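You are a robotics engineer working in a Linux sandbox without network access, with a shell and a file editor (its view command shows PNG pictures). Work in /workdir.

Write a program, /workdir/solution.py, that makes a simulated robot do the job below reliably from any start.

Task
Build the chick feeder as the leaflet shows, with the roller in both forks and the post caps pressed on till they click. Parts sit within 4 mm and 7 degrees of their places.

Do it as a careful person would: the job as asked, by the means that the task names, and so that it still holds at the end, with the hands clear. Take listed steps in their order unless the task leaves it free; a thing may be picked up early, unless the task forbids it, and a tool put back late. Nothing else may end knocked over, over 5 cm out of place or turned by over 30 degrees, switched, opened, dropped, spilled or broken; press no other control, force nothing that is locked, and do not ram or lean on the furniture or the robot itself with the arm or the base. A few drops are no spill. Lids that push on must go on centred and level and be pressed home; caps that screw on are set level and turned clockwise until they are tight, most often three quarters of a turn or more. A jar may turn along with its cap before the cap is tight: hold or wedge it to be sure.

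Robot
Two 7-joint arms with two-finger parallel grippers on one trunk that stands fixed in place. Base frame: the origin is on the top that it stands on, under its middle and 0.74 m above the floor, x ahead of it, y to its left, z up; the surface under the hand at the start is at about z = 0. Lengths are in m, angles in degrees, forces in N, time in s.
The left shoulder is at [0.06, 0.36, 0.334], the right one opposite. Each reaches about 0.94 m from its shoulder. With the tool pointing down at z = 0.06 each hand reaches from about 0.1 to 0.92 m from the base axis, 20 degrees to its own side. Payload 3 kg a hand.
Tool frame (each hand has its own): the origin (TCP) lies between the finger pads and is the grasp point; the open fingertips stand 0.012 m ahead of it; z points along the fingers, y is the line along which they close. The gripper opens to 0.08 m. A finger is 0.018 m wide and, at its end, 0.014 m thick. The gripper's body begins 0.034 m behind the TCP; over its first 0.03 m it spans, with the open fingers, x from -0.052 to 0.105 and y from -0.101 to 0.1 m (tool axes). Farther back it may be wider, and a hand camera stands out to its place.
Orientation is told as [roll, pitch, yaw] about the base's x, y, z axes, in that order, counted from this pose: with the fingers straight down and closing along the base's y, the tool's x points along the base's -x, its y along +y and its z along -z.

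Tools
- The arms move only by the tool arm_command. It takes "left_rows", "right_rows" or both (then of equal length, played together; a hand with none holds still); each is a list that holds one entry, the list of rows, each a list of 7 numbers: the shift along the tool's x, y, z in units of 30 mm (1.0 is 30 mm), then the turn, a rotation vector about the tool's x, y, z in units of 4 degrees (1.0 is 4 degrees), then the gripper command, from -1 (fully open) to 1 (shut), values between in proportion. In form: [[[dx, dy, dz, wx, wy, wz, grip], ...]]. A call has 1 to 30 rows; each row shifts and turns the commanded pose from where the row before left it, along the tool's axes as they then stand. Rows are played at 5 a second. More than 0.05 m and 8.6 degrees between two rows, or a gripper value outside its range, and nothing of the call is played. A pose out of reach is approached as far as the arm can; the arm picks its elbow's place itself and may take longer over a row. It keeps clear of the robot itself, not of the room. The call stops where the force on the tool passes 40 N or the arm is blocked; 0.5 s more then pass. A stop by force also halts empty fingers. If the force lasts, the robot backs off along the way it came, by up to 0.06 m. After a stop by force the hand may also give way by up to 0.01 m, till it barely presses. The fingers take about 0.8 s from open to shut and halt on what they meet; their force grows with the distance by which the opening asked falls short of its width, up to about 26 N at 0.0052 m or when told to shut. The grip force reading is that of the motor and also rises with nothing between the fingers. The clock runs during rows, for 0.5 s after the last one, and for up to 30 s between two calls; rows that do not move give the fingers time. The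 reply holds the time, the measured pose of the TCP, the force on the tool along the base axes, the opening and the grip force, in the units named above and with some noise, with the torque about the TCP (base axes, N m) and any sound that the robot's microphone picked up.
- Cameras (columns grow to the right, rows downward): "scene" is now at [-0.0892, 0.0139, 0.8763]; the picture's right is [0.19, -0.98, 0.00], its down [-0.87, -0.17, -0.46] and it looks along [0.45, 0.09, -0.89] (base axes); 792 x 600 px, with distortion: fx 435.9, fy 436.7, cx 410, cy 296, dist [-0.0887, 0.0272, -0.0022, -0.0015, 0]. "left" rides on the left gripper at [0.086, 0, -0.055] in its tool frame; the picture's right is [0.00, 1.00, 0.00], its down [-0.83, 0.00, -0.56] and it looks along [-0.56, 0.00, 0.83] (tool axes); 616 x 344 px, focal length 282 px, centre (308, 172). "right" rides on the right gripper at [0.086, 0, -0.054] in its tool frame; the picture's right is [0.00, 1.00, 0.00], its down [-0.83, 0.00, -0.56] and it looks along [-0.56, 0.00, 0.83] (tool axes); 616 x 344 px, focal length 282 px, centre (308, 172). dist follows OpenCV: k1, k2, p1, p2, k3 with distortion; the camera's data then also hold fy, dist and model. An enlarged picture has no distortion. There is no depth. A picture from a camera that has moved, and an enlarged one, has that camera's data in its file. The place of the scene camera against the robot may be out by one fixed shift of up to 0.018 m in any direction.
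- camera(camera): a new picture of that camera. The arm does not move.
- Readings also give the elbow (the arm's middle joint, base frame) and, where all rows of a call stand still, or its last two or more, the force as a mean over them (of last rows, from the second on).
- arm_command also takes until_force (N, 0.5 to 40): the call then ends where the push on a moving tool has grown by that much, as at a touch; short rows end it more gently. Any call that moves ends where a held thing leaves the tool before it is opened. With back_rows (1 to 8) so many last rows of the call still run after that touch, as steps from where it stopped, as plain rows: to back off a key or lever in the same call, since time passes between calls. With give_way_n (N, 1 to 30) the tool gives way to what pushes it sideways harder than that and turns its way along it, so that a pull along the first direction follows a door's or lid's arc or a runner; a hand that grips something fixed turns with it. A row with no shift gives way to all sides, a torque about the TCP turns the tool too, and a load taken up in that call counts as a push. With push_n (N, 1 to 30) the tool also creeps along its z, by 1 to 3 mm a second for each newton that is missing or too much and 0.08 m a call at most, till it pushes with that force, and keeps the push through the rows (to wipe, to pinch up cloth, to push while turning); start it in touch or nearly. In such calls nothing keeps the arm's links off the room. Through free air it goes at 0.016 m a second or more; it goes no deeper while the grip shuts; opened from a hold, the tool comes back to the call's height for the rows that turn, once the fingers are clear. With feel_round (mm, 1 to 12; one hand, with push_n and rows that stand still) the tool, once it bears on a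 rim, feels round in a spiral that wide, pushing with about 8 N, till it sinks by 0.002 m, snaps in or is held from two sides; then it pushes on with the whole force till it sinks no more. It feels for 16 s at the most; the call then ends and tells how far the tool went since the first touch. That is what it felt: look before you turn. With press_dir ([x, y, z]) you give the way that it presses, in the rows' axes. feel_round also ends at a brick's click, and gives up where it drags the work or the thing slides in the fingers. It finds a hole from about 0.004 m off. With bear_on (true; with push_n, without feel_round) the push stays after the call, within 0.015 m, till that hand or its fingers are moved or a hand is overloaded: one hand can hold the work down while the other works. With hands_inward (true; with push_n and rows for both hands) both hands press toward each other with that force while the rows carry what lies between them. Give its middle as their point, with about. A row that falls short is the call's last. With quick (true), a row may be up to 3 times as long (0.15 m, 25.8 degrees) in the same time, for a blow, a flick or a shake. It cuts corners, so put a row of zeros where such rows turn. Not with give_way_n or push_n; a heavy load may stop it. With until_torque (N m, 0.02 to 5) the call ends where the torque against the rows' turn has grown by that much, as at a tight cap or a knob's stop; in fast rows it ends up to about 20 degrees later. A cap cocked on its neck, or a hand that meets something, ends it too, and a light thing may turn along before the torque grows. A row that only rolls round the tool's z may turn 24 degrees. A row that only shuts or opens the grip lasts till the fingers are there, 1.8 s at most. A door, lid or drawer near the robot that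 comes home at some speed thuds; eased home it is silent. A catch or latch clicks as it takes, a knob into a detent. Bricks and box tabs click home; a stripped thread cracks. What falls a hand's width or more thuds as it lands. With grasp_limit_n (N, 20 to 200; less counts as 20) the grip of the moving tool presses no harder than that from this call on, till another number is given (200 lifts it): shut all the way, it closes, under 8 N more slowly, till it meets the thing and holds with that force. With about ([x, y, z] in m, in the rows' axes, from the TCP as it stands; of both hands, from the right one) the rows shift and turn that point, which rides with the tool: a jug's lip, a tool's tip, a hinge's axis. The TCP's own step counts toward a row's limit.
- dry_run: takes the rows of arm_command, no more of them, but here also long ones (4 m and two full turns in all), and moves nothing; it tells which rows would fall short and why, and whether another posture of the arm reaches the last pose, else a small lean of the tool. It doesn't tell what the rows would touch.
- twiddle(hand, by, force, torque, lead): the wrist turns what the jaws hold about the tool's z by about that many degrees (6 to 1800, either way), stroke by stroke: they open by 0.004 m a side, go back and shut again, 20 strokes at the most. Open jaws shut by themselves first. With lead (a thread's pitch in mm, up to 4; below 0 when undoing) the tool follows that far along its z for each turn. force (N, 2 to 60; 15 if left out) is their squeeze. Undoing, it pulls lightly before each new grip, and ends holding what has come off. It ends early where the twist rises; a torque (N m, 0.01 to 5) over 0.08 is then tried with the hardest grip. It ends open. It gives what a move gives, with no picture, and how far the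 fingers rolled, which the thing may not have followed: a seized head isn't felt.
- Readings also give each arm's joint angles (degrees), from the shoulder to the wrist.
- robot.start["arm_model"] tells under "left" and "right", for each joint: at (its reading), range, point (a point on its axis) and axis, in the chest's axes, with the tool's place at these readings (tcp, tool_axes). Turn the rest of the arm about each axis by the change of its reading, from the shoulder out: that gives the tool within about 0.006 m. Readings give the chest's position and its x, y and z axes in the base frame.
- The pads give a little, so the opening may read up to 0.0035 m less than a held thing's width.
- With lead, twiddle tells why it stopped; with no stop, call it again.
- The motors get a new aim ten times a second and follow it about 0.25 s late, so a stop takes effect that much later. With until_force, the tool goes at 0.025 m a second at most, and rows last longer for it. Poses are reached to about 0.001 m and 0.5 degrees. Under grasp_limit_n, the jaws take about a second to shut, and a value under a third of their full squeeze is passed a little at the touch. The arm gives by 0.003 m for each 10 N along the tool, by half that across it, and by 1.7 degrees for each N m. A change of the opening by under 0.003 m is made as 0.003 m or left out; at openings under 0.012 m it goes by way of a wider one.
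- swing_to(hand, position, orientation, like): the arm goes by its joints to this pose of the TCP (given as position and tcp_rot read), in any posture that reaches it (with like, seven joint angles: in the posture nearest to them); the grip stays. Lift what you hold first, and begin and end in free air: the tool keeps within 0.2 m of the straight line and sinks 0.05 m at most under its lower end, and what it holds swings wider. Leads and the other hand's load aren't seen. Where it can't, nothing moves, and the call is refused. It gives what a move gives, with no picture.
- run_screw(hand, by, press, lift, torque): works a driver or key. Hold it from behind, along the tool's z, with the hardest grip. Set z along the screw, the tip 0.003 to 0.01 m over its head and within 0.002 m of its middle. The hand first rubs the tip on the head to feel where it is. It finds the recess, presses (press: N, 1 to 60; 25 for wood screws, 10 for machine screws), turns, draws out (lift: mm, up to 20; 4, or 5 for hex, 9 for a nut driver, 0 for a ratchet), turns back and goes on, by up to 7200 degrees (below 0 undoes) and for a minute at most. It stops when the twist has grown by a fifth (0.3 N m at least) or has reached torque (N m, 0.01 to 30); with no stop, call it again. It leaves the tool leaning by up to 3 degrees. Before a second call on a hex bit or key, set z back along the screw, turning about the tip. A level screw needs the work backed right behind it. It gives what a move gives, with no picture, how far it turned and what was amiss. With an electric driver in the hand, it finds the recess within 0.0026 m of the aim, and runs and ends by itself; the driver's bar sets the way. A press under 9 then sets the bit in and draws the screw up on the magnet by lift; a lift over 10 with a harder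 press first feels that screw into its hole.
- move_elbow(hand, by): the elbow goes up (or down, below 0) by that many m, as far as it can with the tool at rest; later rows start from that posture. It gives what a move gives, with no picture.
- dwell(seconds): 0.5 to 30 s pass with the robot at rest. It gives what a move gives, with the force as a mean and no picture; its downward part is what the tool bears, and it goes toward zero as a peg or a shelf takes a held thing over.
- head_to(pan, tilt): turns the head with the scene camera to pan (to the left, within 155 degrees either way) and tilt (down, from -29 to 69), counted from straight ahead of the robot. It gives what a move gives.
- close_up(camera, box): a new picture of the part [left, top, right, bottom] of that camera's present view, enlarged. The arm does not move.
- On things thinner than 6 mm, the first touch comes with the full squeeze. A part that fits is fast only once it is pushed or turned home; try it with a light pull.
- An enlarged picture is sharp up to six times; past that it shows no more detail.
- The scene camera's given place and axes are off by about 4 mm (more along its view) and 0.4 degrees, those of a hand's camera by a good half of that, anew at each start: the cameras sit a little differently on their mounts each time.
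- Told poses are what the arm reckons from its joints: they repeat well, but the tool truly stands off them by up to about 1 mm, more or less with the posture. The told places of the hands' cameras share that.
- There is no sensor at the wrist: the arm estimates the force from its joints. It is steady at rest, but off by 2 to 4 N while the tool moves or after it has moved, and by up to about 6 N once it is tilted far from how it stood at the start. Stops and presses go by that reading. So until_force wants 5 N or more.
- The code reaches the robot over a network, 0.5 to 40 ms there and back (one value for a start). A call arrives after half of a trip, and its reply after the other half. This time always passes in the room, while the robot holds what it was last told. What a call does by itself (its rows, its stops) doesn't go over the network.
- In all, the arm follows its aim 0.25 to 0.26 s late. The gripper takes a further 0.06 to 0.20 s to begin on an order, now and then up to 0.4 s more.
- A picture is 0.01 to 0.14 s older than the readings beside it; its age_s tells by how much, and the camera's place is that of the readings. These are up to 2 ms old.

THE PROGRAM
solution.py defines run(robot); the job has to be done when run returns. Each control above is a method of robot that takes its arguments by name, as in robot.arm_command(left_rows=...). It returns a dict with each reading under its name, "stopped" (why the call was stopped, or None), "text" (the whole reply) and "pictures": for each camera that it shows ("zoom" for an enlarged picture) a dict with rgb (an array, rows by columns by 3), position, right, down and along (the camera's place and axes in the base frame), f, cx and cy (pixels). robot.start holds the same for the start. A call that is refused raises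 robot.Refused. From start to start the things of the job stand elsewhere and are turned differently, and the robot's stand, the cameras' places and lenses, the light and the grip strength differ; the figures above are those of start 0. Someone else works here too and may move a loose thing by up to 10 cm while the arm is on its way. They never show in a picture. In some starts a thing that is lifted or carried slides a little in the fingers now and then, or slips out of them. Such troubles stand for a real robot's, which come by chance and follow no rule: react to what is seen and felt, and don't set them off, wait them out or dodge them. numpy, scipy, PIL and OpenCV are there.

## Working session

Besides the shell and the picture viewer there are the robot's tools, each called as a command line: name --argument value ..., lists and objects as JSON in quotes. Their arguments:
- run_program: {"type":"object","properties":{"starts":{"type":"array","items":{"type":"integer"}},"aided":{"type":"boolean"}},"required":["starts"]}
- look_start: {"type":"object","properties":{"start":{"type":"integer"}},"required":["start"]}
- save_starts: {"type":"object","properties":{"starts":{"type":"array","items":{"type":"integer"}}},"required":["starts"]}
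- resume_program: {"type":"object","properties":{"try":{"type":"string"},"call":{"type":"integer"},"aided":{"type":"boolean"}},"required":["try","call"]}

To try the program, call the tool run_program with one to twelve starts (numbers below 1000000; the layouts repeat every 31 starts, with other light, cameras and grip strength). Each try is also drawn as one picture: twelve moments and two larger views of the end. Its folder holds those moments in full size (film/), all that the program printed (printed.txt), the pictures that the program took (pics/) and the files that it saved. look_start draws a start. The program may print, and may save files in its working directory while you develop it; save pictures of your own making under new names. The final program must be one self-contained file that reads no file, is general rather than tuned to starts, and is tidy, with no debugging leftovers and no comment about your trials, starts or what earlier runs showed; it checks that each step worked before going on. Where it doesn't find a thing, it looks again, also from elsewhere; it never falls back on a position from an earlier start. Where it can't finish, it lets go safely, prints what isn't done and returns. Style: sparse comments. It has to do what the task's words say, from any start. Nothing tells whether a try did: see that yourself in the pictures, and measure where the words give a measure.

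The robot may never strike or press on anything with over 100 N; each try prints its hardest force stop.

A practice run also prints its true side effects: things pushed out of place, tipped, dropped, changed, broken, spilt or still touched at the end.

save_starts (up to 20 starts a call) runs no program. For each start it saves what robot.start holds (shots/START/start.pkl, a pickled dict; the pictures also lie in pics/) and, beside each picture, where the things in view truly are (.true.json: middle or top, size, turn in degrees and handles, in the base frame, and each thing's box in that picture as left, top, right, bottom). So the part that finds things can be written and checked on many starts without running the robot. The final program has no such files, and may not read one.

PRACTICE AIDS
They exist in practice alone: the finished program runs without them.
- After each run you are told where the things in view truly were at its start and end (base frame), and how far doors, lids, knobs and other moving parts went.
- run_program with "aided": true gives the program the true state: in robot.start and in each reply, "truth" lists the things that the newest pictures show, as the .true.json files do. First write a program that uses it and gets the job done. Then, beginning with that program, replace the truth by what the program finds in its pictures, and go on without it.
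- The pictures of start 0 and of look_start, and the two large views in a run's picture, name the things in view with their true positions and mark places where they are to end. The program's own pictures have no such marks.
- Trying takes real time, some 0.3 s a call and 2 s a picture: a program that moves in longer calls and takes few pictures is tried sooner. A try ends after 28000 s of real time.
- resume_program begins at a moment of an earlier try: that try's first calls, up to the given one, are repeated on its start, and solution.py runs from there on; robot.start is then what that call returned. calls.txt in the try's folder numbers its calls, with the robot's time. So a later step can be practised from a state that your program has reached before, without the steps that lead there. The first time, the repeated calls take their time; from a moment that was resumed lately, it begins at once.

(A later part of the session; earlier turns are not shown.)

```bash
cd /workdir; cat src/h_job.py
```

```text
# ---------------------------------------------------------------- the job

ATTEMPTS = 8


class Moved(Trouble):
    """The part is no longer where it was seen."""


class Blocked(Trouble):
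    """The hand cannot get there."""


class Step:
    """A part's place on the base in mm, and how far above that place it starts to go in."""

    def __init__(self, shape, x, z, entry):
        self.shape, self.place, self.entry = shape, shift(x * MM, 0, z * MM), entry * MM
        self.hover = self.entry + 0.04 + 0.4 * shape.half[0]  # a long part may have tipped in the fingers
        self.part = None


def leaflet_steps():
    return ([Step(TROUGH, 0, -7, 7)] + [Step(DIVIDER, x, -4, 37) for x in DIVIDER_AT]
            + [Step(HOOP, x, -22, 22) for x in HOOP_AT] + [Step(POST, x, -24, 24) for x in POST_AT]
            + [Step(ROLLER, 0, 98, 36)] + [Step(CAP, x, 113, 8) for x in POST_AT])


def nearest_twin(shape, T, like):
    return min((T @ twin for twin in shape.twins), key=lambda option: apart(option, like)[1])


class Job:
    def __init__(self, robot):
        self.rig, self.steps = Rig(robot), leaflet_steps()
        self.room = self.planner = self.lost = None

    # ---- getting about

    def swing(self, hand, q, T=None, splits=4):
        """Swings to the posture q; in halves where the tool's way bows too far or the robot finds no way."""
        tools = hand.arm.place(np.linspace(hand.q, q, 9))[0]
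        T, path = tools[-1] if T is None else T, tools[:, :3, 3]
        bow = np.linalg.norm(path - np.linspace(path[0], path[-1], 9), axis=1).max()
        if not splits or (bow < 0.15 and path[:, 2].min() > min(path[0, 2], path[-1, 2]) - 0.035):
            try:
                return self.rig.swing(hand, T, q)
            except Refusal:
                if apart(hand.T, T)[0] < 0.12 and bow < 0.01 and np.abs(q - hand.q).max() < 40:
                    return self.rig.go(hand, T)
                if not splits:
                    raise
        self.swing(hand, (hand.q + q) / 2, splits=splits - 1)
        self.swing(hand, q, T, splits - 1)

    def travel(self, hand, T, q):
        """Swings to the pose T in the posture q."""
        refused = []
        while len(refused) < 5:
            route = next(self.planner.routes(hand, q, refused), None)
            if route is None:
                break
            try:
                for via in route:
                    self.swing(hand, via, T if via is route[-1] else None)
                return
            except Refusal:
                refused.append(np.array([hand.q, via]))
        raise Blocked(f"there is no clear way for the {hand.name} arm")

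    def park(self, *hands):
        for hand in hands:
            if apart(hand.T, hand.park[0])[0] > 0.02:
                self.travel(hand, *hand.park)

    def peek(self, hands, points, distance, headings, slant=34, come_back=False):
        """A picture of the points from a hand's camera, or None where no hand gets there."""
        for hand, T, q in itertools.islice(self.planner.vantages(hands, points, distance, headings, slant), 3):
            start = hand.aim, hand.q
            try:
                self.travel(hand, T, q)
            except Blocked:
                continue
            view = self.rig.look(hand.name)
            if come_back:
                self.travel(hand, *start)
            return view
        return None

    # ---- finding things

    def survey(self):
        rig = self.rig
        for hand in rig.hands:
            rig.glide(hand, raised(hand.T, max(0.0, 0.45 - hand.T[2, 3])), step=0.04)
            rig.swing(hand, *hand.park)
        for pan, tilt in ((0, 62), (12, 58), (-12, 58)):
            rig.robot.head_to(pan=pan, tilt=tilt)
            view = rig.overview()
            self.room = Room(rig.trunk, *table_top(view))
            bases = find(BASE, view, self.room.on_table, most=2)
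            if bases and bases[0].support > 0.6:
                break
        else:
            raise Trouble("the base was not found")
        rig.mounts.add(view, bases[0])
        view.T = view.told @ rig.mounts.mend["scene"]
        self.planner, self.room.base = Planner(rig, self.room), rig.mounts.base
        view.balance = rig.balance["scene"] = colour_balance(view, self.room.base)
        for fit in find(LEAFLET, view, self.room.on_table):
            self.room.fixed += [(LEAFLET, fit.T), (STAND, fit.T @ spin(y=-29))]
        self.spot(view)
        self.calibrate()
        self.search()
        view.T = view.told @ rig.mounts.mend["scene"]
        self.anchor(view)
        self.room.fixed += fixtures(view, self.room.things(), self.room.on_table)

    def calibrate(self):
        """Both hands look at the bare base from several sides, which tells how each camera sits."""
        rig, room = self.rig, self.room
        for hand in rig.hands:
            seen = 0
            for distance, heading in ((0.26, 90), (0.2, 0), (0.2, 180), (0.3, 270)):
                points = carry(room.base, grid((-60, 60), (-40, 40), 3))
                view = self.peek([hand], points, distance, [heading + heading_of(room.base) % 180 - 90])
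                if view is None:
                    continue
                doubt = spread(3, 0.5) if seen else spread((10, 10, 4), (0.5, 0.5, 1))
                fit = Fit(BASE, room.base, doubt, [view], room.beside_base(), tries=300)
                if fit.support > 0.55:
                    rig.mounts.add(view, fit)
                    rig.balance.setdefault(hand.name, colour_balance(view, fit.T))
                    seen += 1
                    self.settle(rig.mounts.base)
            if not seen:
                raise Trouble(f"the {hand.name} camera did not see the base")
            self.park(hand)

    def settle(self, base):
        """Moves all that the head has seen along with the base, to where the hands see it."""
        room = self.room
        change = shift(*(base - room.base)[:2, 3]) @ pose(room.base[:3, 3]) @ spin(
            z=heading_of(base) - heading_of(room.base)) @ pose(-room.base[:3, 3])
        room.base, room.fixed = base, [(shape, change @ T) for shape, T in room.fixed]
        for part in room.parts:
            part.T = change @ part.T

    def missing(self, shape):
        return sum(step.shape is shape for step in self.steps) - sum(p.shape is shape for p in self.room.parts)

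    def spot(self, view, allowed=None):
        """Takes note of the missing parts that the picture shows."""
        room = self.room
        view.blockers += [(shape, T) for shape, T in room.fixed if shape is LEAFLET]
        for shape in GRASPS:
            if self.missing(shape):
                for fit in find(shape, view, allowed or room.on_table, room.things(), self.missing(shape)):
                    room.parts.append(Part(shape, fit.T, fit.rest))
                    rack = pose((*fit.T[:2, 3], 0)) @ spin(z=heading_of(fit.T))
                    if shape in RACKS and all(apart(rack, T)[0] > 0.02 for _, T in room.fixed):
                        room.fixed.append((RACKS[shape], rack))

    def search(self):
        """Looks for missing parts with the hands' cameras, first where the head cannot see."""
        room = self.room
        spots = grid(np.arange(40, 800, 45), np.arange(-900, 900, 45), 10)
        spots = spots[room.on_table(spots) & (Solids(room.bounds + room.fixed).distance(spots) > 0.01)]
        worth = np.where(Solids(self.rig.head.blockers + room.things()).hide(self.rig.head.eye, spots), 1.0, 0.02)
        worth *= np.where(spots[:, 0] < 0.55, 1.0, 0.1)
        if self.lost is not None:
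            worth += 5 * (np.linalg.norm(spots - self.lost, axis=1) < 0.15)
        for _ in range(24):
            if not any(self.missing(shape) for shape in GRASPS):
                return
            close = cdist(spots, spots) < 0.12
            best = (close @ worth + 0.1 * worth).argmax()
            view = self.peek(self.rig.hands, spots[best] + grid(0, 0, (0, 10, 20)), 0.3, np.random.default_rng(best).permutation(12) * 30)
            worth[close[best]] *= 0.5
            if view is not None:
                self.spot(view)
                pixels, depth = view.project(spots)
                hidden = Solids(view.blockers + room.things()).hide(view.eye, spots)
                worth[view.shows(pixels, 25) & (depth < 0.42) & ~hidden] *= 0.02

    def review(self):
        """Looks over the table again, forgets the parts that have gone from their places and finds them anew."""
        room = self.room
        self.park(*self.rig.hands)
        view = self.rig.overview()
        self.anchor(view)
        for part in [p for shape in GRASPS for p in room.loose(shape)]:
            around = Solids(view.blockers + room.things(part))
            hidden = around.hide(view.eye, carry(part.T, LOOKS[part.shape].core)).mean()
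            if hidden < 0.3 and tinge(part.shape, part.T, view, view.marks(LOOKS[part.shape].tint)) < 0.4:
                self.forget(part)
        self.spot(view)
        self.search()

    def anchor(self, view, held=()):
        """Corrects a picture's pose so that it shows the base where it is known to be."""
        room = self.room
        others = room.beside_base() + list(held)
        view.T = room.base @ inverse(Fit(BASE, room.base, spread(1.0, 0.1), [view], others, tries=30).T) @ view.T

    def forget(self, part):
        self.room.parts.remove(part)
        self.lost = part.middle

    def sight(self, hand, part, views, doubt):
        """Adds a picture from the hand to the views and measures the loose part again."""
        shape, view, first = part.shape, self.rig.look(hand.name), not views
        views.append(view)
        if shape is ROLLER:
            views = [self.rig.close_up(carry(part.T, shape.corners))] + views
        part.settle()
        fit = Fit(shape, part.T, resting_doubt(shape, part.T, doubt), views, self.room.things(part))
        there = fit.supports[-1] > (0.52 if first else 0.44) - 0.25 * tinge(shape, fit.T, view, view.marks(LOOKS[shape].tint))
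        if not there or (shape is ROLLER and fit.lengthwise < 0.25):
            self.forget(part)
            raise Moved(f"the {shape.name} has been moved")
        part.T = fit.T
        return fit

    # ---- picking up

    def pick(self, plan):
        rig, planner, (_, part, hand, grasp, _) = self.rig, self.planner, plan
        self.park(rig.other(hand))
        part.failed.append((hand, grasp))
        found = planner.approach(hand, part.T @ grasp.T, grasp.opening, self.room.solids(), rig.other(hand).body(), give=2 * MM)
        if found is None:
            raise Trouble(f"the {part.shape.name} cannot be reached")
        _, way, q = found

        def over(height):
            return raised(part.T @ grasp.T, height, way)

        rig.jaws(hand, grasp.opening)
        self.travel(hand, over(HOVER), q)
        hand.way_out, views = hand.aim, []
        self.sight(hand, part, views, 3.0)
        for side in (-0.06, 0.06) * (grasp.width < 0.01):  # thin parts are seen edge on from straight above
            T = hand.aim @ shift(y=side)
            if planner.hand_gap(T, hand.width, self.room.solids()) > 0.01 and hand.arm.follow(hand.q, T) is not None:
                rig.go(hand, T)
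                self.sight(hand, part, views, 2.0)
                rig.go(hand, over(HOVER - 0.02))
                break
        if planner.hand_gap(over(0), grasp.opening, self.room.solids()) < -1.5 * MM:
            raise Moved(f"the {part.shape.name} lies otherwise than it seemed")
        rig.go(hand, over(0.035))
        self.sight(hand, part, views, 1.5)
        rig.trim(hand, over(0.035))
        if rig.glide(hand, raised(hand.aim, -0.035, way), step=0.004, until_force=7):
            raise Trouble(f"the fingers met something beside the {part.shape.name}")
        self.sight(hand, part, views, 1.0)
        rig.trim(hand, over(0))
        if apart(hand.T, over(0))[0] > 3 * MM:
            raise Trouble(f"the hand does not get to the {part.shape.name}")
        rig.jaws(hand, 0)
        if not -3.5 * MM < hand.width - grasp.width < 2.5 * MM:
            raise Trouble(f"the {part.shape.name} was not gripped well")
        hand.part, hand.held_width, part.held = part, hand.width, True
        miss = inverse(hand.T) @ part.T @ grasp.T
        hand.hold = shift(y=-miss[1, 3]) @ miss @ inverse(grasp.shut)  # the jaws centre the part
        lift = 0.008 if part.shape in (TROUGH, CAP) else 0.03
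        if rig.glide(hand, raised(hand.aim, lift), step=0.006):
            hand.part, part.held = None, False
            raise Trouble(f"the {part.shape.name} does not come up")
        rig.go(hand, raised(hand.aim, HOVER - lift, way))
        hand.way_out = None

    # ---- putting in

    def taker(self, step):
        """The step already done whose part takes this step's part, unless the base does."""
        takers = [s for s in self.steps if s.part and s.shape is {DIVIDER: TROUGH, CAP: POST}.get(step.shape)]
        return min(takers, key=lambda s: apart(s.place, step.place)[0], default=None)

    def seat(self, step, like=None):
        """Where the step's part belongs; of poses that look the same, the one most like the given one."""
        T, taker = self.room.base @ step.place, self.taker(step)
        if taker:
            T = nearest_twin(taker.shape, taker.part.T, self.room.base) @ inverse(taker.place) @ step.place
        return T if like is None else nearest_twin(step.shape, T, like)

    def watch(self, hand, step):
        """A picture of the held part from the side, by the other hand, if that gets there."""
        T, side = hand.T @ hand.hold, heading_of(hand.T) + 90
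        points = carry(T, step.shape.middle + step.shape.half * grid((-1, 1), (-1, 1), (-1, 0)) * 1100)
        view = self.peek([self.rig.other(hand)], points, 0.25, [side, side + 180], slant=55, come_back=True)
        return [view] if view else []

    def measure(self, hand, step, watched=False):
        """Looks at the held part and at its place from the hand, the head and perhaps the other hand."""
        rig, room, shape = self.rig, self.room, step.shape
        views = self.watch(hand, step) if watched else []
        T = hand.T @ hand.hold
        views[:0] = rig.look(hand.name), rig.close_up(np.vstack([carry(T, shape.corners), carry(room.base, BASE.corners)]))
        others = room.beside_base() + [(shape, T)]
        was = room.base
        room.base = Fit(BASE, was, spread((0.7, 0.7, 0.2), (0.05, 0.05, 0.15)), views[:1], others, tries=30).T
        for view in views[1:]:
            self.anchor(view, [(shape, T)])
        for part in (part for part in room.parts if part.built):
            part.T = room.base @ inverse(was) @ part.T
        taker = self.taker(step)
        if taker:
            cov = spread((0.6, 0.6, 0.3), (0.05, 0.05, 0.3) if taker.shape is TROUGH else (0.3, 0.3, 0.7))
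            taker.part.T = Fit(taker.shape, self.seat(taker), cov, views, room.things(taker.part) + [(shape, T)], tries=30).T
        fits = []
        for doubt, tipped in ((0.5, 0), (2, 0), (6, 0), (12, 0), (6, 14), (6, -14), (6, 28), (6, -28)):
            if len(fits) > 2 and max(fit.support for fit in fits) > 0.55:
                break
            T = hand.T @ spin(y=tipped) @ hand.hold
            slip = 0.3 if shape is HOOP and len(views) < 3 else doubt  # its own hand sees a hoop edge on
            cov = spread((slip, 0.3, slip), (2 + doubt if shape is HOOP else 0.3, min(slip, 6), 0.4), hand.T)
            arm = lever(T[:3, 3] - hand.T[:3, 3])
            fits.append(Fit(shape, T, arm @ cov @ arm.T, views, room.things(), tries=int(30 + 40 * doubt)))
        fit = next(fit for fit in fits if fit.support > max(f.support for f in fits) - 0.03)
        if fit.support < 0.35:
            raise Trouble(f"the {shape.name} cannot be made out in the fingers")
        hand.hold = inverse(hand.T) @ fit.T
        fit.all = fits
        return fit

    def mouth(self, hand, step):
        """The pose in which the held part starts to go in."""
        return raised(self.seat(step, hand.T @ hand.hold), step.entry)

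    def bring(self, hand, T):
        """Moves the held part to the pose T, finely."""
        target = T @ inverse(hand.hold)
        distance, angle = apart(hand.T, target)
        if (distance < 3 * MM and angle < 2) or not self.rig.glide(hand, target, step=0.005, until_force=8):
            self.rig.trim(hand, target, hand.hold[:3, 3])

    def height(self, hand, step):
        return (hand.T @ hand.hold)[2, 3] - self.seat(step)[2, 3]

    def lower(self, hand, step, to, force=6):
        """Lowers the held part to that height above its place. Tells whether it touched on the way."""
        down = self.height(hand, step) - to
        return bool(self.rig.glide(hand, raised(hand.aim, -down), step=0.0012, until_force=force))

    def hook(self, hand, step, side):
        """From a touch on the rim: dips one corner of a square part, draws it against its mate, sets the part straight."""
        mouth = raised(self.mouth(hand, step), self.height(hand, step) - step.entry)
        outward = np.array([np.sign(mouth[:3, 0] @ (mouth - self.room.base)[:3, 3]), side, 0])
        corner = 13 * MM * outward * (1 if step.shape is POST else -1)

        def tilted(aside, depth, angle):
            lean = pose(corner + (aside * outward - depth * UP) * MM, turn(unit(np.cross(UP, corner)) * angle * DEG))
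            return mouth @ lean @ shift(*-corner) @ inverse(hand.hold)

        self.rig.glide(hand, raised(hand.aim, 4 * MM))
        self.rig.glide(hand, tilted(-2, -3, 14), step=0.01)
        self.rig.trim(hand, tilted(-2, -3, 14), hand.hold[:3, 3])
        for stage in ((-2, 3.3, 14), (2, 3.3, 14), (2.3, 3.6, 7), (2.3, 4.2, 0), (0, 4.6, 0)):
            if self.rig.glide(hand, tilted(*stage), step=0.004, until_force=8):
                return

    def enter(self, hand, step, attempt):
        """Gets the held part a little way in. Tells whether it went."""
        def blocked():
            return self.height(hand, step) > step.entry - 3.3 * MM

        self.bring(hand, raised(self.mouth(hand, step), 3 * MM))
        self.lower(hand, step, step.entry - 6 * MM)
        if blocked() and step.shape in (TROUGH, DIVIDER, HOOP):
            self.rig.feel(hand, push_n=10, feel_round=3 + attempt // 2)
        elif blocked() and step.shape in (POST, CAP):
            self.hook(hand, step, (-1) ** attempt)
        return not blocked()

    def insert(self, hand, step):
        rig = self.rig
        for attempt in range(ATTEMPTS):
            self.measure(hand, step)
            self.bring(hand, raised(self.mouth(hand, step), 4 * MM))
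            hand.way_out = raised(hand.aim, 0.01)
            self.measure(hand, step, watched=attempt > 0)
            rig.heard = ""
            if self.enter(hand, step, attempt):
                self.lower(hand, step, -3 * MM, force=10)
                if step.shape is CAP and self.height(hand, step) < 3.5 * MM:
                    rig.glide(hand, raised(hand.aim, -12 * MM), step=0.001, until_force=24)
                if step.shape is CAP and rig.clicked():
                    return
                self.measure(hand, step)
                distance, angle = apart(hand.T @ hand.hold, self.seat(step, hand.T @ hand.hold))
                if distance < (7 if step.shape is HOOP else 3.5) * MM and angle < 4.5:
                    return
            rig.glide(hand, raised(hand.aim, step.entry + 6 * MM - self.height(hand, step)), step=0.005)
        raise Trouble(f"the {step.shape.name} does not go in")

    def press(self, hand, step):
        """Presses a cap home with the shut fingertips."""
        rig = self.rig
        top = shift(*carry(self.seat(step), (0, 0, 18 * MM)) + UP * 12 * MM) @ spin(z=heading_of(hand.T) + 180) @ POINTING_DOWN
        rig.jaws(hand, 0)
        for force in (28, 36):
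            rig.go(hand, raised(top, 0.01))
            rig.trim(hand, raised(top, 0.01))
            rig.glide(hand, raised(top, -0.014), step=0.001, until_force=force)
            if rig.clicked():
                break
        else:
            print("A cap sits on its post, but no click was heard.")
        rig.go(hand, raised(top, 0.06))

    def let_go(self, hand):
        part, hand.part = hand.part, None
        part.T, part.held, part.rest = hand.T @ hand.hold, False, None
        hand.way_out = raised(hand.aim, 0.06, hand.way)
        self.rig.jaws(hand, hand.held_width + 14 * MM)
        self.rig.go(hand, hand.way_out, step=0.015)
        hand.way_out = None
        return part

    def carry_to(self, hand, seats, height):
        """Takes the held part to that height over the first of the seats that it can be brought to."""
        solids, other = self.room.solids(), self.rig.other(hand).body()
        for give, seat in itertools.product((0.0, 3 * MM), seats):
            T = seat @ inverse(hand.hold)
            found = self.planner.approach(hand, T, hand.width + 12 * MM, solids, other, height, give)
            if found:
                _, hand.way, q = found
                self.travel(hand, raised(T, height, hand.way), q)
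                return seat
        raise Blocked(f"the {hand.part.shape.name} cannot be brought to its place")

    def set_down(self, hand, spots):
        spot = self.carry_to(hand, spots, 0.04)
        above = hand.aim
        self.rig.glide(hand, raised(spot @ inverse(hand.hold), -4 * MM), step=0.002, until_force=6)
        if (hand.T @ hand.hold)[2, 3] > spot[2, 3] + 8 * MM:
            self.rig.go(hand, above)
            raise Blocked(f"the {hand.part.shape.name} met something on its way down")
        if apart(spot, hand.part.T)[0] > 0.02:
            hand.part.failed = []
        part = self.let_go(hand)
        part.rest = LOOKS[part.shape].rests[0]

    # ---- the steps

    def seats(self, step):
        return [self.seat(step) @ twin for twin in step.shape.twins if twin[2, 2] > 0]

    def fetch(self, part, step, to_come=()):
        """Moves a part that is hard to get at to the open table. Tells whether there was a way."""
        spots = self.planner.free_spots(part, self.seats(step), step.hover, to_come)
        plan = self.planner.plan(part, spots, 0.04, fine=False)
        if plan:
            self.pick(plan)
            self.set_down(plan.hand, [plan.seat] + spots)
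        return bool(plan)

    def look_ahead(self):
        """Moves the roller and the caps aside in good time where the growing feeder would shut them in."""
        for shape in (ROLLER, CAP):
            index = [step.shape for step in self.steps].index(shape)
            step, to_come = self.steps[index], [(s.shape, self.seat(s)) for s in self.steps[:index]]
            for part in self.room.loose(shape):
                if not part.handy and len(part.failed) < 3 and not self.steps[index - 1].part:
                    plan = self.planner.plan_ahead(part, self.seats(step), step.hover, to_come)
                    part.handy = bool(plan and plan.cost < 6) or self.fetch(part, step, to_come)

    def choose(self, step):
        """A plan for the step, if need be after moving a part to where it is easier to take."""
        for _ in range(3):
            parts = sorted(self.room.loose(step.shape), key=lambda p: np.linalg.norm(p.middle - self.seat(step)[:3, 3]))
            plans = (self.planner.plan(part, self.seats(step), step.hover) for part in parts)
            plans = list(itertools.islice(filter(None, plans), 2))
            if plans:
                return min(plans, key=lambda plan: plan.cost)
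            if not any(self.fetch(part, step) for part in parts):
                break
        raise Trouble(f"no {step.shape.name} was found that can be taken")

    def build(self, step):
        self.look_ahead()
        plan = self.choose(step)
        hand = plan.hand
        self.pick(plan)
        self.carry_to(hand, [plan.seat] + self.seats(step), step.hover)
        self.insert(hand, step)
        part = self.let_go(hand)
        if step.shape is CAP and not self.rig.clicked():
            self.press(hand, step)
        seat = self.seat(step, part.T)
        fit = Fit(step.shape, seat, spread(1.5, 2.0 if step.shape is HOOP else 0.7), [self.rig.look(hand.name)],
                  self.room.things(part))
        part.T, (distance, angle) = fit.T, apart(fit.T, seat)
        step.check = fit
        if step.shape is CAP and self.rig.clicked():
            part.T = seat
        elif fit.support < 0.3 or distance > 4.5 * MM or angle > 6:
            raise Trouble(f"the {step.shape.name} did not stay in its place")
        part.built, step.part = True, part

    def put_away(self, hand):
        """Puts what the hand holds back where it was, or else on the open table."""
        part = hand.part
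        step = next(s for s in self.steps if s.shape is part.shape and not s.part)
        try:
            self.set_down(hand, [part.T])
        except Blocked:
            self.set_down(hand, self.planner.free_spots(part, self.seats(step), step.hover))

    def free(self, hand):
        """Takes the hand out of where it is and empties it."""
        if hand.part and hand.empty():
            hand.part.T = hand.T @ hand.hold
            self.forget(hand.part)
            hand.part = None
        if hand.way_out is not None:
            if not hand.part:
                self.rig.jaws(hand, max(hand.width + 12 * MM, OPEN * (1 - hand.grip) / 2))
            self.rig.glide(hand, hand.way_out, step=0.006)
            hand.way_out = None
        if hand.part:
            self.put_away(hand)

    def lay_down(self, hand):
        """Lowers what the hand still holds until it rests on something, and lets go."""
        if hand.part:
            self.rig.glide(hand, raised(hand.aim, -hand.T[2, 3]), step=0.005, until_force=6)
            self.let_go(hand)

    def complete(self, step):
        for attempt in range(ATTEMPTS):
            try:
                if attempt:
                    for hand in self.rig.hands:
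                        self.free(hand)
                    self.review()
                return self.build(step)
            except Trouble:
                if attempt == ATTEMPTS - 1:
                    raise

    def work(self):
        self.survey()
        for step in self.steps:
            self.complete(step)

    def leave(self):
        """Ends with both hands empty and clear of the work."""
        for action, hand in itertools.product((self.free, self.lay_down, self.park), self.rig.hands):
            try:
                action(hand)
            except (Trouble, self.rig.robot.Refused) as trouble:
                print(f"While clearing the hands: {trouble}.")


def run(robot):
    job = Job(robot)
    try:
        job.work()
    except (Trouble, robot.Refused) as trouble:
        print(f"Stopped: {trouble}.")
    job.leave()
    undone = [step.shape.name for step in job.steps if not step.part]
    print(f"Not done: {', '.join(undone)}." if undone else "The feeder is built.")
```

```bash
cd /workdir; cat src/a_head.py src/b_shapes.py src/d_find.py
```

```text
"""Builds the chick feeder: trough, dividers, hoops, posts, roller, caps.

Poses are 4x4 matrices in the base frame. Parts are found by colour, located by fitting
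their edges to pictures, and measured again in the fingers just before they go in.
"""
import copy
import itertools
from collections import namedtuple

import cv2
import numpy as np
from scipy.linalg import block_diag
from scipy.spatial.distance import cdist
from scipy.spatial.transform import Rotation

MM = 0.001
DEG = np.pi / 180
HANDS = ("left", "right")
UP = np.array([0.0, 0.0, 1.0])


class Trouble(Exception):
    """A step did not work out."""


# ---------------------------------------------------------------- poses

def pose(position=(0, 0, 0), rotation=None):
    T = np.eye(4)
    T[:3, 3] = position
    if rotation is not None:
        T[:3, :3] = rotation
    return T


def turn(vector):
    return Rotation.from_rotvec(vector).as_matrix()


def spin(x=0.0, y=0.0, z=0.0):
    return pose(rotation=Rotation.from_euler("xyz", [x, y, z], degrees=True).as_matrix())


def shift(x=0.0, y=0.0, z=0.0):
    return pose((x, y, z))


def inverse(T):
    return pose(-T[:3, :3].T @ T[:3, 3], T[:3, :3].T)


def carry(T, points):
    return np.asarray(points, float) @ T[:3, :3].T + T[:3, 3]


def nudged(T, delta):
    """T shifted by delta[:3] and turned about its own origin by delta[3:], in base axes."""
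    return pose(T[:3, 3] + delta[:3], turn(delta[3:]) @ T[:3, :3])


def offset(A, B):
    """The nudge that takes A to B."""
    return np.r_[B[:3, 3] - A[:3, 3], Rotation.from_matrix(B[:3, :3] @ A[:3, :3].T).as_rotvec()]


def apart(A, B):
    """Distance in m and angle in degrees between two poses."""
    d = offset(A, B)
    return np.linalg.norm(d[:3]), np.linalg.norm(d[3:]) / DEG


def heading_of(T):
    return np.arctan2(T[1, 0], T[0, 0]) / DEG


def unit(v):
    v = np.asarray(v, float)
    return v / np.maximum(np.linalg.norm(v, axis=-1, keepdims=True), 1e-12)


def spread(mm, degrees, axes=None):
    """Covariance of a pose from its standard deviations along and about the given axes."""
    C = np.diag(np.r_[np.broadcast_to(mm, 3) * MM, np.broadcast_to(degrees, 3) * DEG] ** 2)
    if axes is None:
        return C
    A = np.kron(np.eye(2), axes[:3, :3])
    return A @ C @ A.T


def lever(arm):
    """Takes a nudge about one point to the same motion about the point that lies arm from it."""
    A = np.eye(6)
    A[:3, 3:] = np.cross(np.eye(3), arm).T
    return A


POINTING_DOWN = spin(y=180)


# ---------------------------------------------------------------- shapes

def box(x, y, z):
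    """A box from its extents in mm; one number stands for plus and minus that much."""
    span = np.array([(-e, e) if np.isscalar(e) else sorted(e) for e in (x, y, z)], float) * MM
    return span.mean(1), (span[:, 1] - span[:, 0]) / 2


def grid(x, y, z):
    """Points in m from coordinates in mm."""
    return np.array(list(itertools.product(*(np.atleast_1d(e) for e in (x, y, z))))) * MM


def box_edges(solid):
    middle, half = solid
    corners = [np.array(s) for s in itertools.product((-1, 1), repeat=3)]
    return [(middle + half * a, middle + half * b)
            for a, b in itertools.combinations(corners, 2) if np.abs(a - b).sum() == 2]


def outline(points, closed=True):
    points = np.array(points, float) * MM
    return list(zip(points, np.roll(points, -1, 0)))[:None if closed else -1]


def rectangle(x, y, z, at=0.0):
    return outline([(at + a * x, b * y, z) for a, b in ((-1, -1), (1, -1), (1, 1), (-1, 1))])


def circle(x, y, z, radius):
    angles = np.arange(10) * np.pi / 5
    radius /= np.cos(np.pi / 10)
    return outline([(x + radius * np.cos(a), y + radius * np.sin(a), z) for a in angles])


def along(a, b, step, margin=0.0):
    length = np.linalg.norm(b - a)
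    count = max(1, int(round(length / step)))
    margin = min(margin / length, 0.3)
    return a + np.outer(margin + (1 - 2 * margin) * (np.arange(count) + 0.5) / count, b - a)


class Shape:
    """A part as boxes and round rods, with the sharp edges and the rounded rims that show in a picture."""

    def __init__(self, name, boxes=(), rods=(), edges=(), rims=(), twins=(), step=4 * MM):
        self.name, self.boxes, self.rods = name, list(boxes), list(rods)
        self.twins = [np.eye(4)] + list(twins)
        lines = [(a, b, 0.0) for a, b in edges] + [(a, b, s * r) for a, b, r in [*rods, *rims] for s in (-1, 1)]
        spots = [along(a, b, step, 0.5 * MM + abs(r) / 2) for a, b, r in lines]
        self.line = np.concatenate([[i] * len(s) for i, s in enumerate(spots)] or [[]]).astype(int)
        self.spots = np.vstack(spots or [np.zeros((0, 3))])
        self.tangent = np.array([unit(b - a) for a, b, _ in lines]).reshape(-1, 3)[self.line]
        self.radius = np.array([r for _, _, r in lines])[self.line]
        self.run = np.array([np.linalg.norm(b - a) / len(s) for (a, b, _), s in zip(lines, spots)])[self.line]

        self.blocks = [(pose(middle), half) for middle, half in self.boxes]
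        for a, b, r in self.rods:
            x = unit(b - a)
            y = unit(np.cross(np.eye(3)[np.argmin(np.abs(x))], x))
            frame = pose((a + b) / 2, np.column_stack([x, y, np.cross(x, y)]))
            self.blocks.append((frame, np.array([np.linalg.norm(b - a) / 2, r, r])))
        signs = np.array(list(itertools.product((-1, 1), repeat=3)))
        self.corners = np.vstack([carry(frame, signs * half) for frame, half in self.blocks])
        self.middle = (self.corners.min(0) + self.corners.max(0)) / 2
        self.half = np.ptp(self.corners, axis=0) / 2


HOOP_AT = np.arange(-2, 3) * 48.0
HOOP_SPAN = 41.0
DIVIDER_AT = (-24.0, 24.0)
POST_AT = (-143.0, 143.0)
BASE_HEIGHT = 38 * MM
HALF_TURN = [spin(z=180)]


def base_shape():
    """Origin in the middle of the top face, x along the board."""
    edges = rectangle(170, 60, 0) + rectangle(120.8, 28.8, 0)
    for x in POST_AT:
        edges += rectangle(13.4, 13.4, 0, at=x)
    for x, y in itertools.product(HOOP_AT, (-HOOP_SPAN, HOOP_SPAN)):
        edges += circle(x, y, 0, 3.0)
    return Shape("base", [box(170, 60, (-38, 0))], edges=edges, twins=HALF_TURN, step=6 * MM)


def trough_shape():
    """Origin in the middle of the underside, x along it."""
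    boxes = [box(120, 28, (0, 2))]
    edges = box_edges(box(120, 28, (0, 40))) + rectangle(117.8, 25.8, 40)
    for s in (-1, 1):
        boxes += [box(120, (25.8 * s, 28 * s), (0, 40)), box((117.8 * s, 120 * s), 28, (0, 40))]
        for x, k in itertools.product(DIVIDER_AT, (-1, 1)):
            rib = [(3.25, 25.8), (3.25, 21.3), (5.5, 21.3), (5.5, 25.8)]
            edges += outline([(x + k * a, s * b, 38.2) for a, b in rib], closed=False)
    return Shape("trough", boxes, edges=edges, twins=HALF_TURN, step=5 * MM)


def divider_shape():
    """Origin in the middle of the lower edge, x through the plate."""
    plate = box(2.5, 25, (0, 58))
    over = shift(z=58 * MM) @ spin(x=180)
    return Shape("divider", [plate], edges=box_edges(plate), twins=HALF_TURN + [over, over @ spin(z=180)],
                 step=2.5 * MM)


def hoop_shape():
    """Origin between the tips of the legs, y from leg to leg."""
    half = [(0, HOOP_SPAN, 2.5), (0, HOOP_SPAN, 73.2), (0, 21.2, 92.7)]
    path = [(x, -y, z) for x, y, z in half] + half[::-1]
    rods = [(a, b, 2.42 * MM) for a, b in outline(path, closed=False)]
    rims = [(*grid((-1, 1), y, z), 2.42 * MM) for _, y, z in path]
    return Shape("hoop", rods=rods, rims=rims, twins=HALF_TURN, step=3 * MM)


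def post_shape():
    """Origin in the middle of the foot, x along the slot of the fork."""
    slot, root = 4.0, 119.0
    boxes = [box(13, 13, (0, root))] + [box(13, (slot * s, 13 * s), (root, 145)) for s in (-1, 1)]
    face = [(-13, 0), (13, 0), (13, 145), (slot, 145), (slot, root), (-slot, root), (-slot, 145), (-13, 145)]
    edges = [e for x in (-13, 13) for e in outline([(x, y, z) for y, z in face])]
    edges += [e for y, z in face for e in outline([(-13, y, z), (13, y, z)], closed=False)]
    return Shape("post", boxes, edges=edges, twins=HALF_TURN, step=3 * MM)


def roller_shape():
    """Origin in the middle, x along the axle."""
    rods = [(*grid(ends, 0, 0), radius * MM) for ends, radius in (((-128.5, 128.5), 13), ((-153, -128.5), 3), ((128.5, 153), 3))]
    rims = [(a[::-1], b[::-1], rounding * MM) for x, radius, rounding in ((127.5, 11.8, 1.0), (152.5, 2.4, 0.5))
            for side in (-1, 1) for a, b in circle(0, 0, side * x, radius)]
    return Shape("roller", rods=rods, rims=rims, twins=HALF_TURN)


def cap_shape():
    """Origin in the middle of the open underside."""
    lid = box(17, 17, (0, 18))
    return Shape("cap", [lid], edges=box_edges(lid), twins=[spin(z=a) for a in (90, 180, 270)], step=2 * MM)


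def leaflet_shape():
    """The printed side: origin in the middle of its lower edge, z up the sheet, x into it."""
    face = outline([(0, -210, 0), (0, 210, 0), (0, 210, 303), (0, -210, 303)])
    return Shape("leaflet", [box((0, 2), 210, (0, 303))], edges=face, step=10 * MM)


BASE, TROUGH, DIVIDER, HOOP = base_shape(), trough_shape(), divider_shape(), hoop_shape()
POST, ROLLER, CAP, LEAFLET = post_shape(), roller_shape(), cap_shape(), leaflet_shape()


class Solids:
    """Boxes in the room, for lines of sight and for clearance."""

    def __init__(self, placed=()):
        blocks = [(T @ frame, half) for shape, T in placed for frame, half in shape.blocks]
        self.axes = np.array([T[:3, :3] for T, _ in blocks]).reshape(-1, 3, 3)
        self.middle = np.array([T[:3, 3] for T, _ in blocks]).reshape(-1, 3)
        self.half = np.array([half for _, half in blocks]).reshape(-1, 3)

    def local(self, points):
        return (points[None] - self.middle[:, None]) @ self.axes

    def hide(self, eye, points, grow=0.0):
        """Which of the points cannot be seen from the eye."""
        start = self.local(eye[None])
        way = self.local(points) - start
        way[np.abs(way) < 1e-9] = 1e-9
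        half = self.half[:, None] + grow
        near, far = (-half - start) / way, (half - start) / way
        enter, leave = np.minimum(near, far).max(2), np.maximum(near, far).min(2)
        return ((enter < leave) & (enter < 1) & (leave > 0)).any(0)

    def distance(self, points):
        """From each point to the nearest box; below zero inside one."""
        if not len(self.half):
            return np.full(len(points), 1.0)
        beyond = np.abs(self.local(points)) - self.half[:, None]
        return (np.linalg.norm(np.maximum(beyond, 0), axis=2) + np.minimum(beyond.max(2), 0)).min(0)

    def gap(self, other):
        """A lower bound of the distance between two sets of boxes."""
        between = other.middle[None] - self.middle[:, None]
        reach = np.linalg.norm(self.half, axis=1)[:, None] + np.linalg.norm(other.half, axis=1)
        rough = np.linalg.norm(between, axis=2) - reach
        i, j = np.nonzero(rough < 0.06)
        if not len(i):
            return 0.06
        A, B = self.axes[i].transpose(0, 2, 1), other.axes[j].transpose(0, 2, 1)
        crossed = unit(np.cross(A[:, :, None], B[:, None]).reshape(-1, 9, 3) + 1e-9)
        ways = np.concatenate([A, B, crossed], 1)
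        gaps = (np.abs(ways @ between[i, j, :, None]) - np.abs(ways @ self.axes[i]) @ self.half[i, :, None]
                - np.abs(ways @ other.axes[j]) @ other.half[j, :, None])
        return min(gaps.max(1).min(), 0.06)


# ---------------------------------------------------------------- finding things by colour

def across(half, count):
    return np.linspace(-half, half, count)


def tinted(hue_from, hue_to, least, most):
    """A test for a range of hues and saturations."""
    def test(rgb):
        hue, saturation, value = cv2.split(cv2.cvtColor(rgb, cv2.COLOR_RGB2HSV))
        return ((hue - hue_from) % 360 <= hue_to - hue_from) & (saturation >= least) & (saturation <= most) & (value > 12)
    return test


def green_wire(rgb):
    green = 1 - (rgb[..., ::2].max(2) + 2) / (rgb[..., 1] + 2)
    wire = green > np.clip(0.2 + cv2.morphologyEx(green, cv2.MORPH_OPEN, np.ones((13, 13))), 0.06, 0.42)
    return cv2.dilate(cv2.erode(np.uint8(wire), np.ones((3, 3))), np.ones((5, 5)))


class Looks:
    """A thing's tint, points of it that show the tint, and how it can rest."""

    def __init__(self, tint, core, *rests):
        self.tint, self.rests = tint, rests
        self.core = core[np.argsort(np.linalg.norm(core - np.median(core, axis=0), axis=1))]


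TABLE_TINT = tinted(140, 205, 0.18, 0.9)
FIXTURE_TINT = tinted(15, 60, 0.4, 1)
RACK_DEPTH = Shape("racks", [box(2000, 2000, (0, 19))])
LOOKS = {
    BASE: Looks(tinted(28, 66, 0.12, 1), np.vstack([grid(across(160, 9), (-50, 0, 50), 0), grid((-179, 179), (-69, 0, 69), -26)]),
                shift(z=BASE_HEIGHT)),
    LEAFLET: Looks(tinted(0, 360, 0, 0.28), np.vstack([grid(0, across(203, 15), 6), grid(0, (-204, 204), (40, 80, 120))]),
                   spin(y=29)),
    TROUGH: Looks(tinted(0, 360, 0, 0.2), grid(across(114, 11), (-22, 0, 22), 40), np.eye(4)),
    DIVIDER: Looks(tinted(43, 64, 0.5, 1), grid(0, across(22, 5), (17, 30, 43, 55)), shift(z=4 * MM)),
    HOOP: Looks(green_wire, np.vstack([along(a, b, 9 * MM) for a, b, _ in HOOP.rods])[2:-2], shift(z=3.7 * MM)),
    POST: Looks(tinted(15, 41, 0.72, 1), grid((-10, 10), (-10, 10), (26, 50, 75, 100, 122, 142)), shift(z=3 * MM)),
    ROLLER: Looks(tinted(38, 62, 0.14, 0.85), grid(across(124, 11), (-7, 0, 7), 3), shift(z=15 * MM)),
    CAP: Looks(tinted(-20, 19, 0.55, 1), grid(across(14, 3), across(14, 3), (3, 16)), np.eye(4)),
}


def leans(shape, T):
    """A standing hoop leans in its holes."""
    return shape is HOOP and T[2, 2] > 0.9


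def resting_doubt(shape, T, mm):
    """The covariance of a resting thing's pose whose place is known to that many mm."""
    radius = np.hypot(*np.ptp(carry(T, shape.corners), axis=0)[:2]) / 2 / MM
    degrees = (0.3, 2.5 if leans(shape, T) else 0.3, min(mm / radius / DEG, 8.0))
    return spread((mm, mm, 1.5 if shape is ROLLER else 0.5), degrees, spin(z=heading_of(T)))


def halo(shape, rest):
    """Pairs of points round a resting shape, of which one at least lies outside its outline in any picture."""
    if shape is LEAFLET:
        return np.vstack([grid(-12, across(200, 7), 0), grid((0, 25, 50), (-225, 225), 0)])[:, None]
    points = carry(rest, np.vstack([shape.corners, LOOKS[shape].core]))
    low, high = points.min(0), points.max(0)
    ring = np.array([xy for xy in itertools.product(across(1, 5), repeat=2) if np.abs(xy).max() == 1])
    ring = (low + high)[:2] / 2 + ring * ((high - low)[:2] / 2 + np.clip(np.max(high - low) / 25, 7 * MM, 15 * MM))
    return np.array([[(x, y, z) for z in (low[2], high[2])] for x, y in ring])


def guesses(shape, view, marks, rest, allowed):
    """Poses at which the shape would cover its tint in the picture, the best first."""
    core, around = carry(rest, LOOKS[shape].core), halo(shape, rest)
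    size = np.linalg.norm(np.ptp(core[:, :2], axis=0))
    step = np.clip(size / 50, 2 * MM, 6 * MM)
    spots = view.at_height(np.argwhere(marks > 0)[:, ::-1], core[0, 2])
    cells = np.unique(np.rint(spots[allowed(spots)] / step) @ (1, 1j, 0))
    spots = np.column_stack([cells.real, cells.imag, np.zeros(len(cells))]) * step
    found, marks = [], cv2.GaussianBlur(marks.astype(np.float32), (0, 0), 1.0)
    for yaw in np.arange(0, 360, np.clip(3 * step / size / DEG, 3, 10)):
        T = spin(z=yaw) @ shift(*-core[0, :2])
        points = carry(T, core)
        near = spots[view.read(marks, spots[:, None] + points[::4]).mean(1) > 0.1]
        score = view.read(marks, near[:, None] + points).mean(1)
        score -= (view.read(marks, near[:, None, None] + carry(T, around)).min(2) > 0).mean(1)
        T = T @ rest
        found += [(score[i], near[i], T) for i in np.flatnonzero(score > 0.25)]
    found.sort(key=lambda entry: -entry[0])
    spots, left = np.array([spot for _, spot, _ in found]), np.ones(len(found), bool)
    while left.any():
        score, spot, T = found[left.argmax()]
        near = left & (np.linalg.norm(spots - spot, axis=1) < max(0.022, size / 5))
        spot = np.mean([found[i][1] for i in np.flatnonzero(near) if found[i][2] is T and found[i][0] > score - 0.02], axis=0)
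        left &= ~near
        if allowed(carry(shift(*spot) @ T, shape.corners)).mean() > 0.7:
            yield shift(*spot) @ T


def tinge(shape, T, view, marks):
    """The share of the thing that shows its tint, of what can be seen of it."""
    seen = view.read(marks, carry(T, LOOKS[shape].core))
    return (seen > 0).sum() / max((seen != 0).sum(), 0.3 * len(seen))


def find(shape, view, allowed, others=(), most=1, rests=None):
    """Fits of the things of that shape that the picture shows where allowed, the best first."""
    marks, fits = view.marks(LOOKS[shape].tint), []
    for rest in rests or LOOKS[shape].rests[:1]:
        upright = shape in (DIVIDER, HOOP, POST) and bool(abs(rest[2, 2]) > 0.9)
        cover = list(others) + [(RACK_DEPTH, np.eye(4))] * upright
        doubt = 3 + np.hypot(*np.ptp(carry(rest, shape.corners), axis=0)[:2]) / MM / 60
        for T in itertools.islice(guesses(shape, view, marks, rest, allowed), 2 * most + 1):
            for yaw in range(0, 180, 30) if shape is POST and upright else (0,):
                cov = resting_doubt(shape, T, doubt) + spread((0, 0, 9 if shape is BASE else 1.4), 0)
                fit = Fit(shape, T @ spin(z=yaw), cov, [view], cover, tries=int(30 * doubt))
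                fit.tinge, fit.rest = tinge(shape, fit.T, view, marks), rest
                fits.append(fit)
    found, taken = [], [(other, T) for other, T in others if other in LOOKS]
    for fit in sorted(fits, key=lambda f: -f.support * f.tinge):
        middle, body, alike = carry(fit.T, shape.middle), Solids([(shape, fit.T)]), [t for t in taken if t[0] is shape]
        twice = body.gap(Solids(alike)) < 0 or any(np.linalg.norm(carry(T, shape.middle) - middle) < 0.022 for _, T in alike)
        if fit.tinge > 0.7 and fit.support > 0.38 and not twice and body.gap(Solids(taken)) > -6 * MM:
            found.append(fit)
            taken.append((shape, fit.T))
    return found[:most]


def colour_balance(view, base):
    """Gains that give the base's top the hue 48 and the table the hue 168."""
    points = carry(base, grid(across(160, 21), (-52, 52), 0))
    points = points[view.shows(view.project(points)[0]) & ~Solids(view.blockers).hide(view.eye, points)]
    wood = np.median(view.read(view.rgb, points), axis=0)
    table = view.rgb[view.marks(TABLE_TINT) > 0].mean(0)
    red, blue = np.linalg.solve([wood[::2] * (0.8, 0.2), table[::2] * (-0.2, 1)], [wood[1], 0.8 * table[1]])
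    return np.clip([red, 1, blue], 0.7, 1.4)


def table_top(view):
    """The least and the greatest x and y of the table."""
    painted = cv2.morphologyEx(np.uint8(view.marks(TABLE_TINT) > 0), cv2.MORPH_OPEN, np.ones((9, 9)))
    _, labels, stats, _ = cv2.connectedComponentsWithStats(painted)
    large = 1 + np.flatnonzero(stats[1:, cv2.CC_STAT_AREA] > 0.03 * stats[1:, cv2.CC_STAT_AREA].max())
    spots = view.at_height(np.argwhere(np.isin(labels, large))[::7, ::-1], 0.0)[:, :2]
    return spots.min(0), spots.max(0)


def fixtures(view, things, allowed):
    """Low boxes over the brown blocks on the table that are none of the known things."""
    view = copy.copy(view)
    view.blockers = view.blockers + things
    marks = view.marks(FIXTURE_TINT)
    brown = np.uint8(marks > 0) & cv2.erode(np.uint8(marks != 0), np.ones((5, 5)))
    count, labels = cv2.connectedComponents(cv2.morphologyEx(brown, cv2.MORPH_OPEN, np.ones((5, 5))))
    found = []
    for label in range(1, count):
        spots = view.at_height(np.argwhere(labels == label)[:, ::-1], 0.015)
        (x, y), (length, width), angle = cv2.minAreaRect(np.float32(spots[:, :2] / MM))
        if allowed(spots).all() and length * width > 60 and len(spots) > 60:
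            found.append((Shape("fixture", [box(length / 2 + 2, width / 2 + 2, (0, 19))]), shift(x * MM, y * MM) @ spin(z=angle)))
    return found
```

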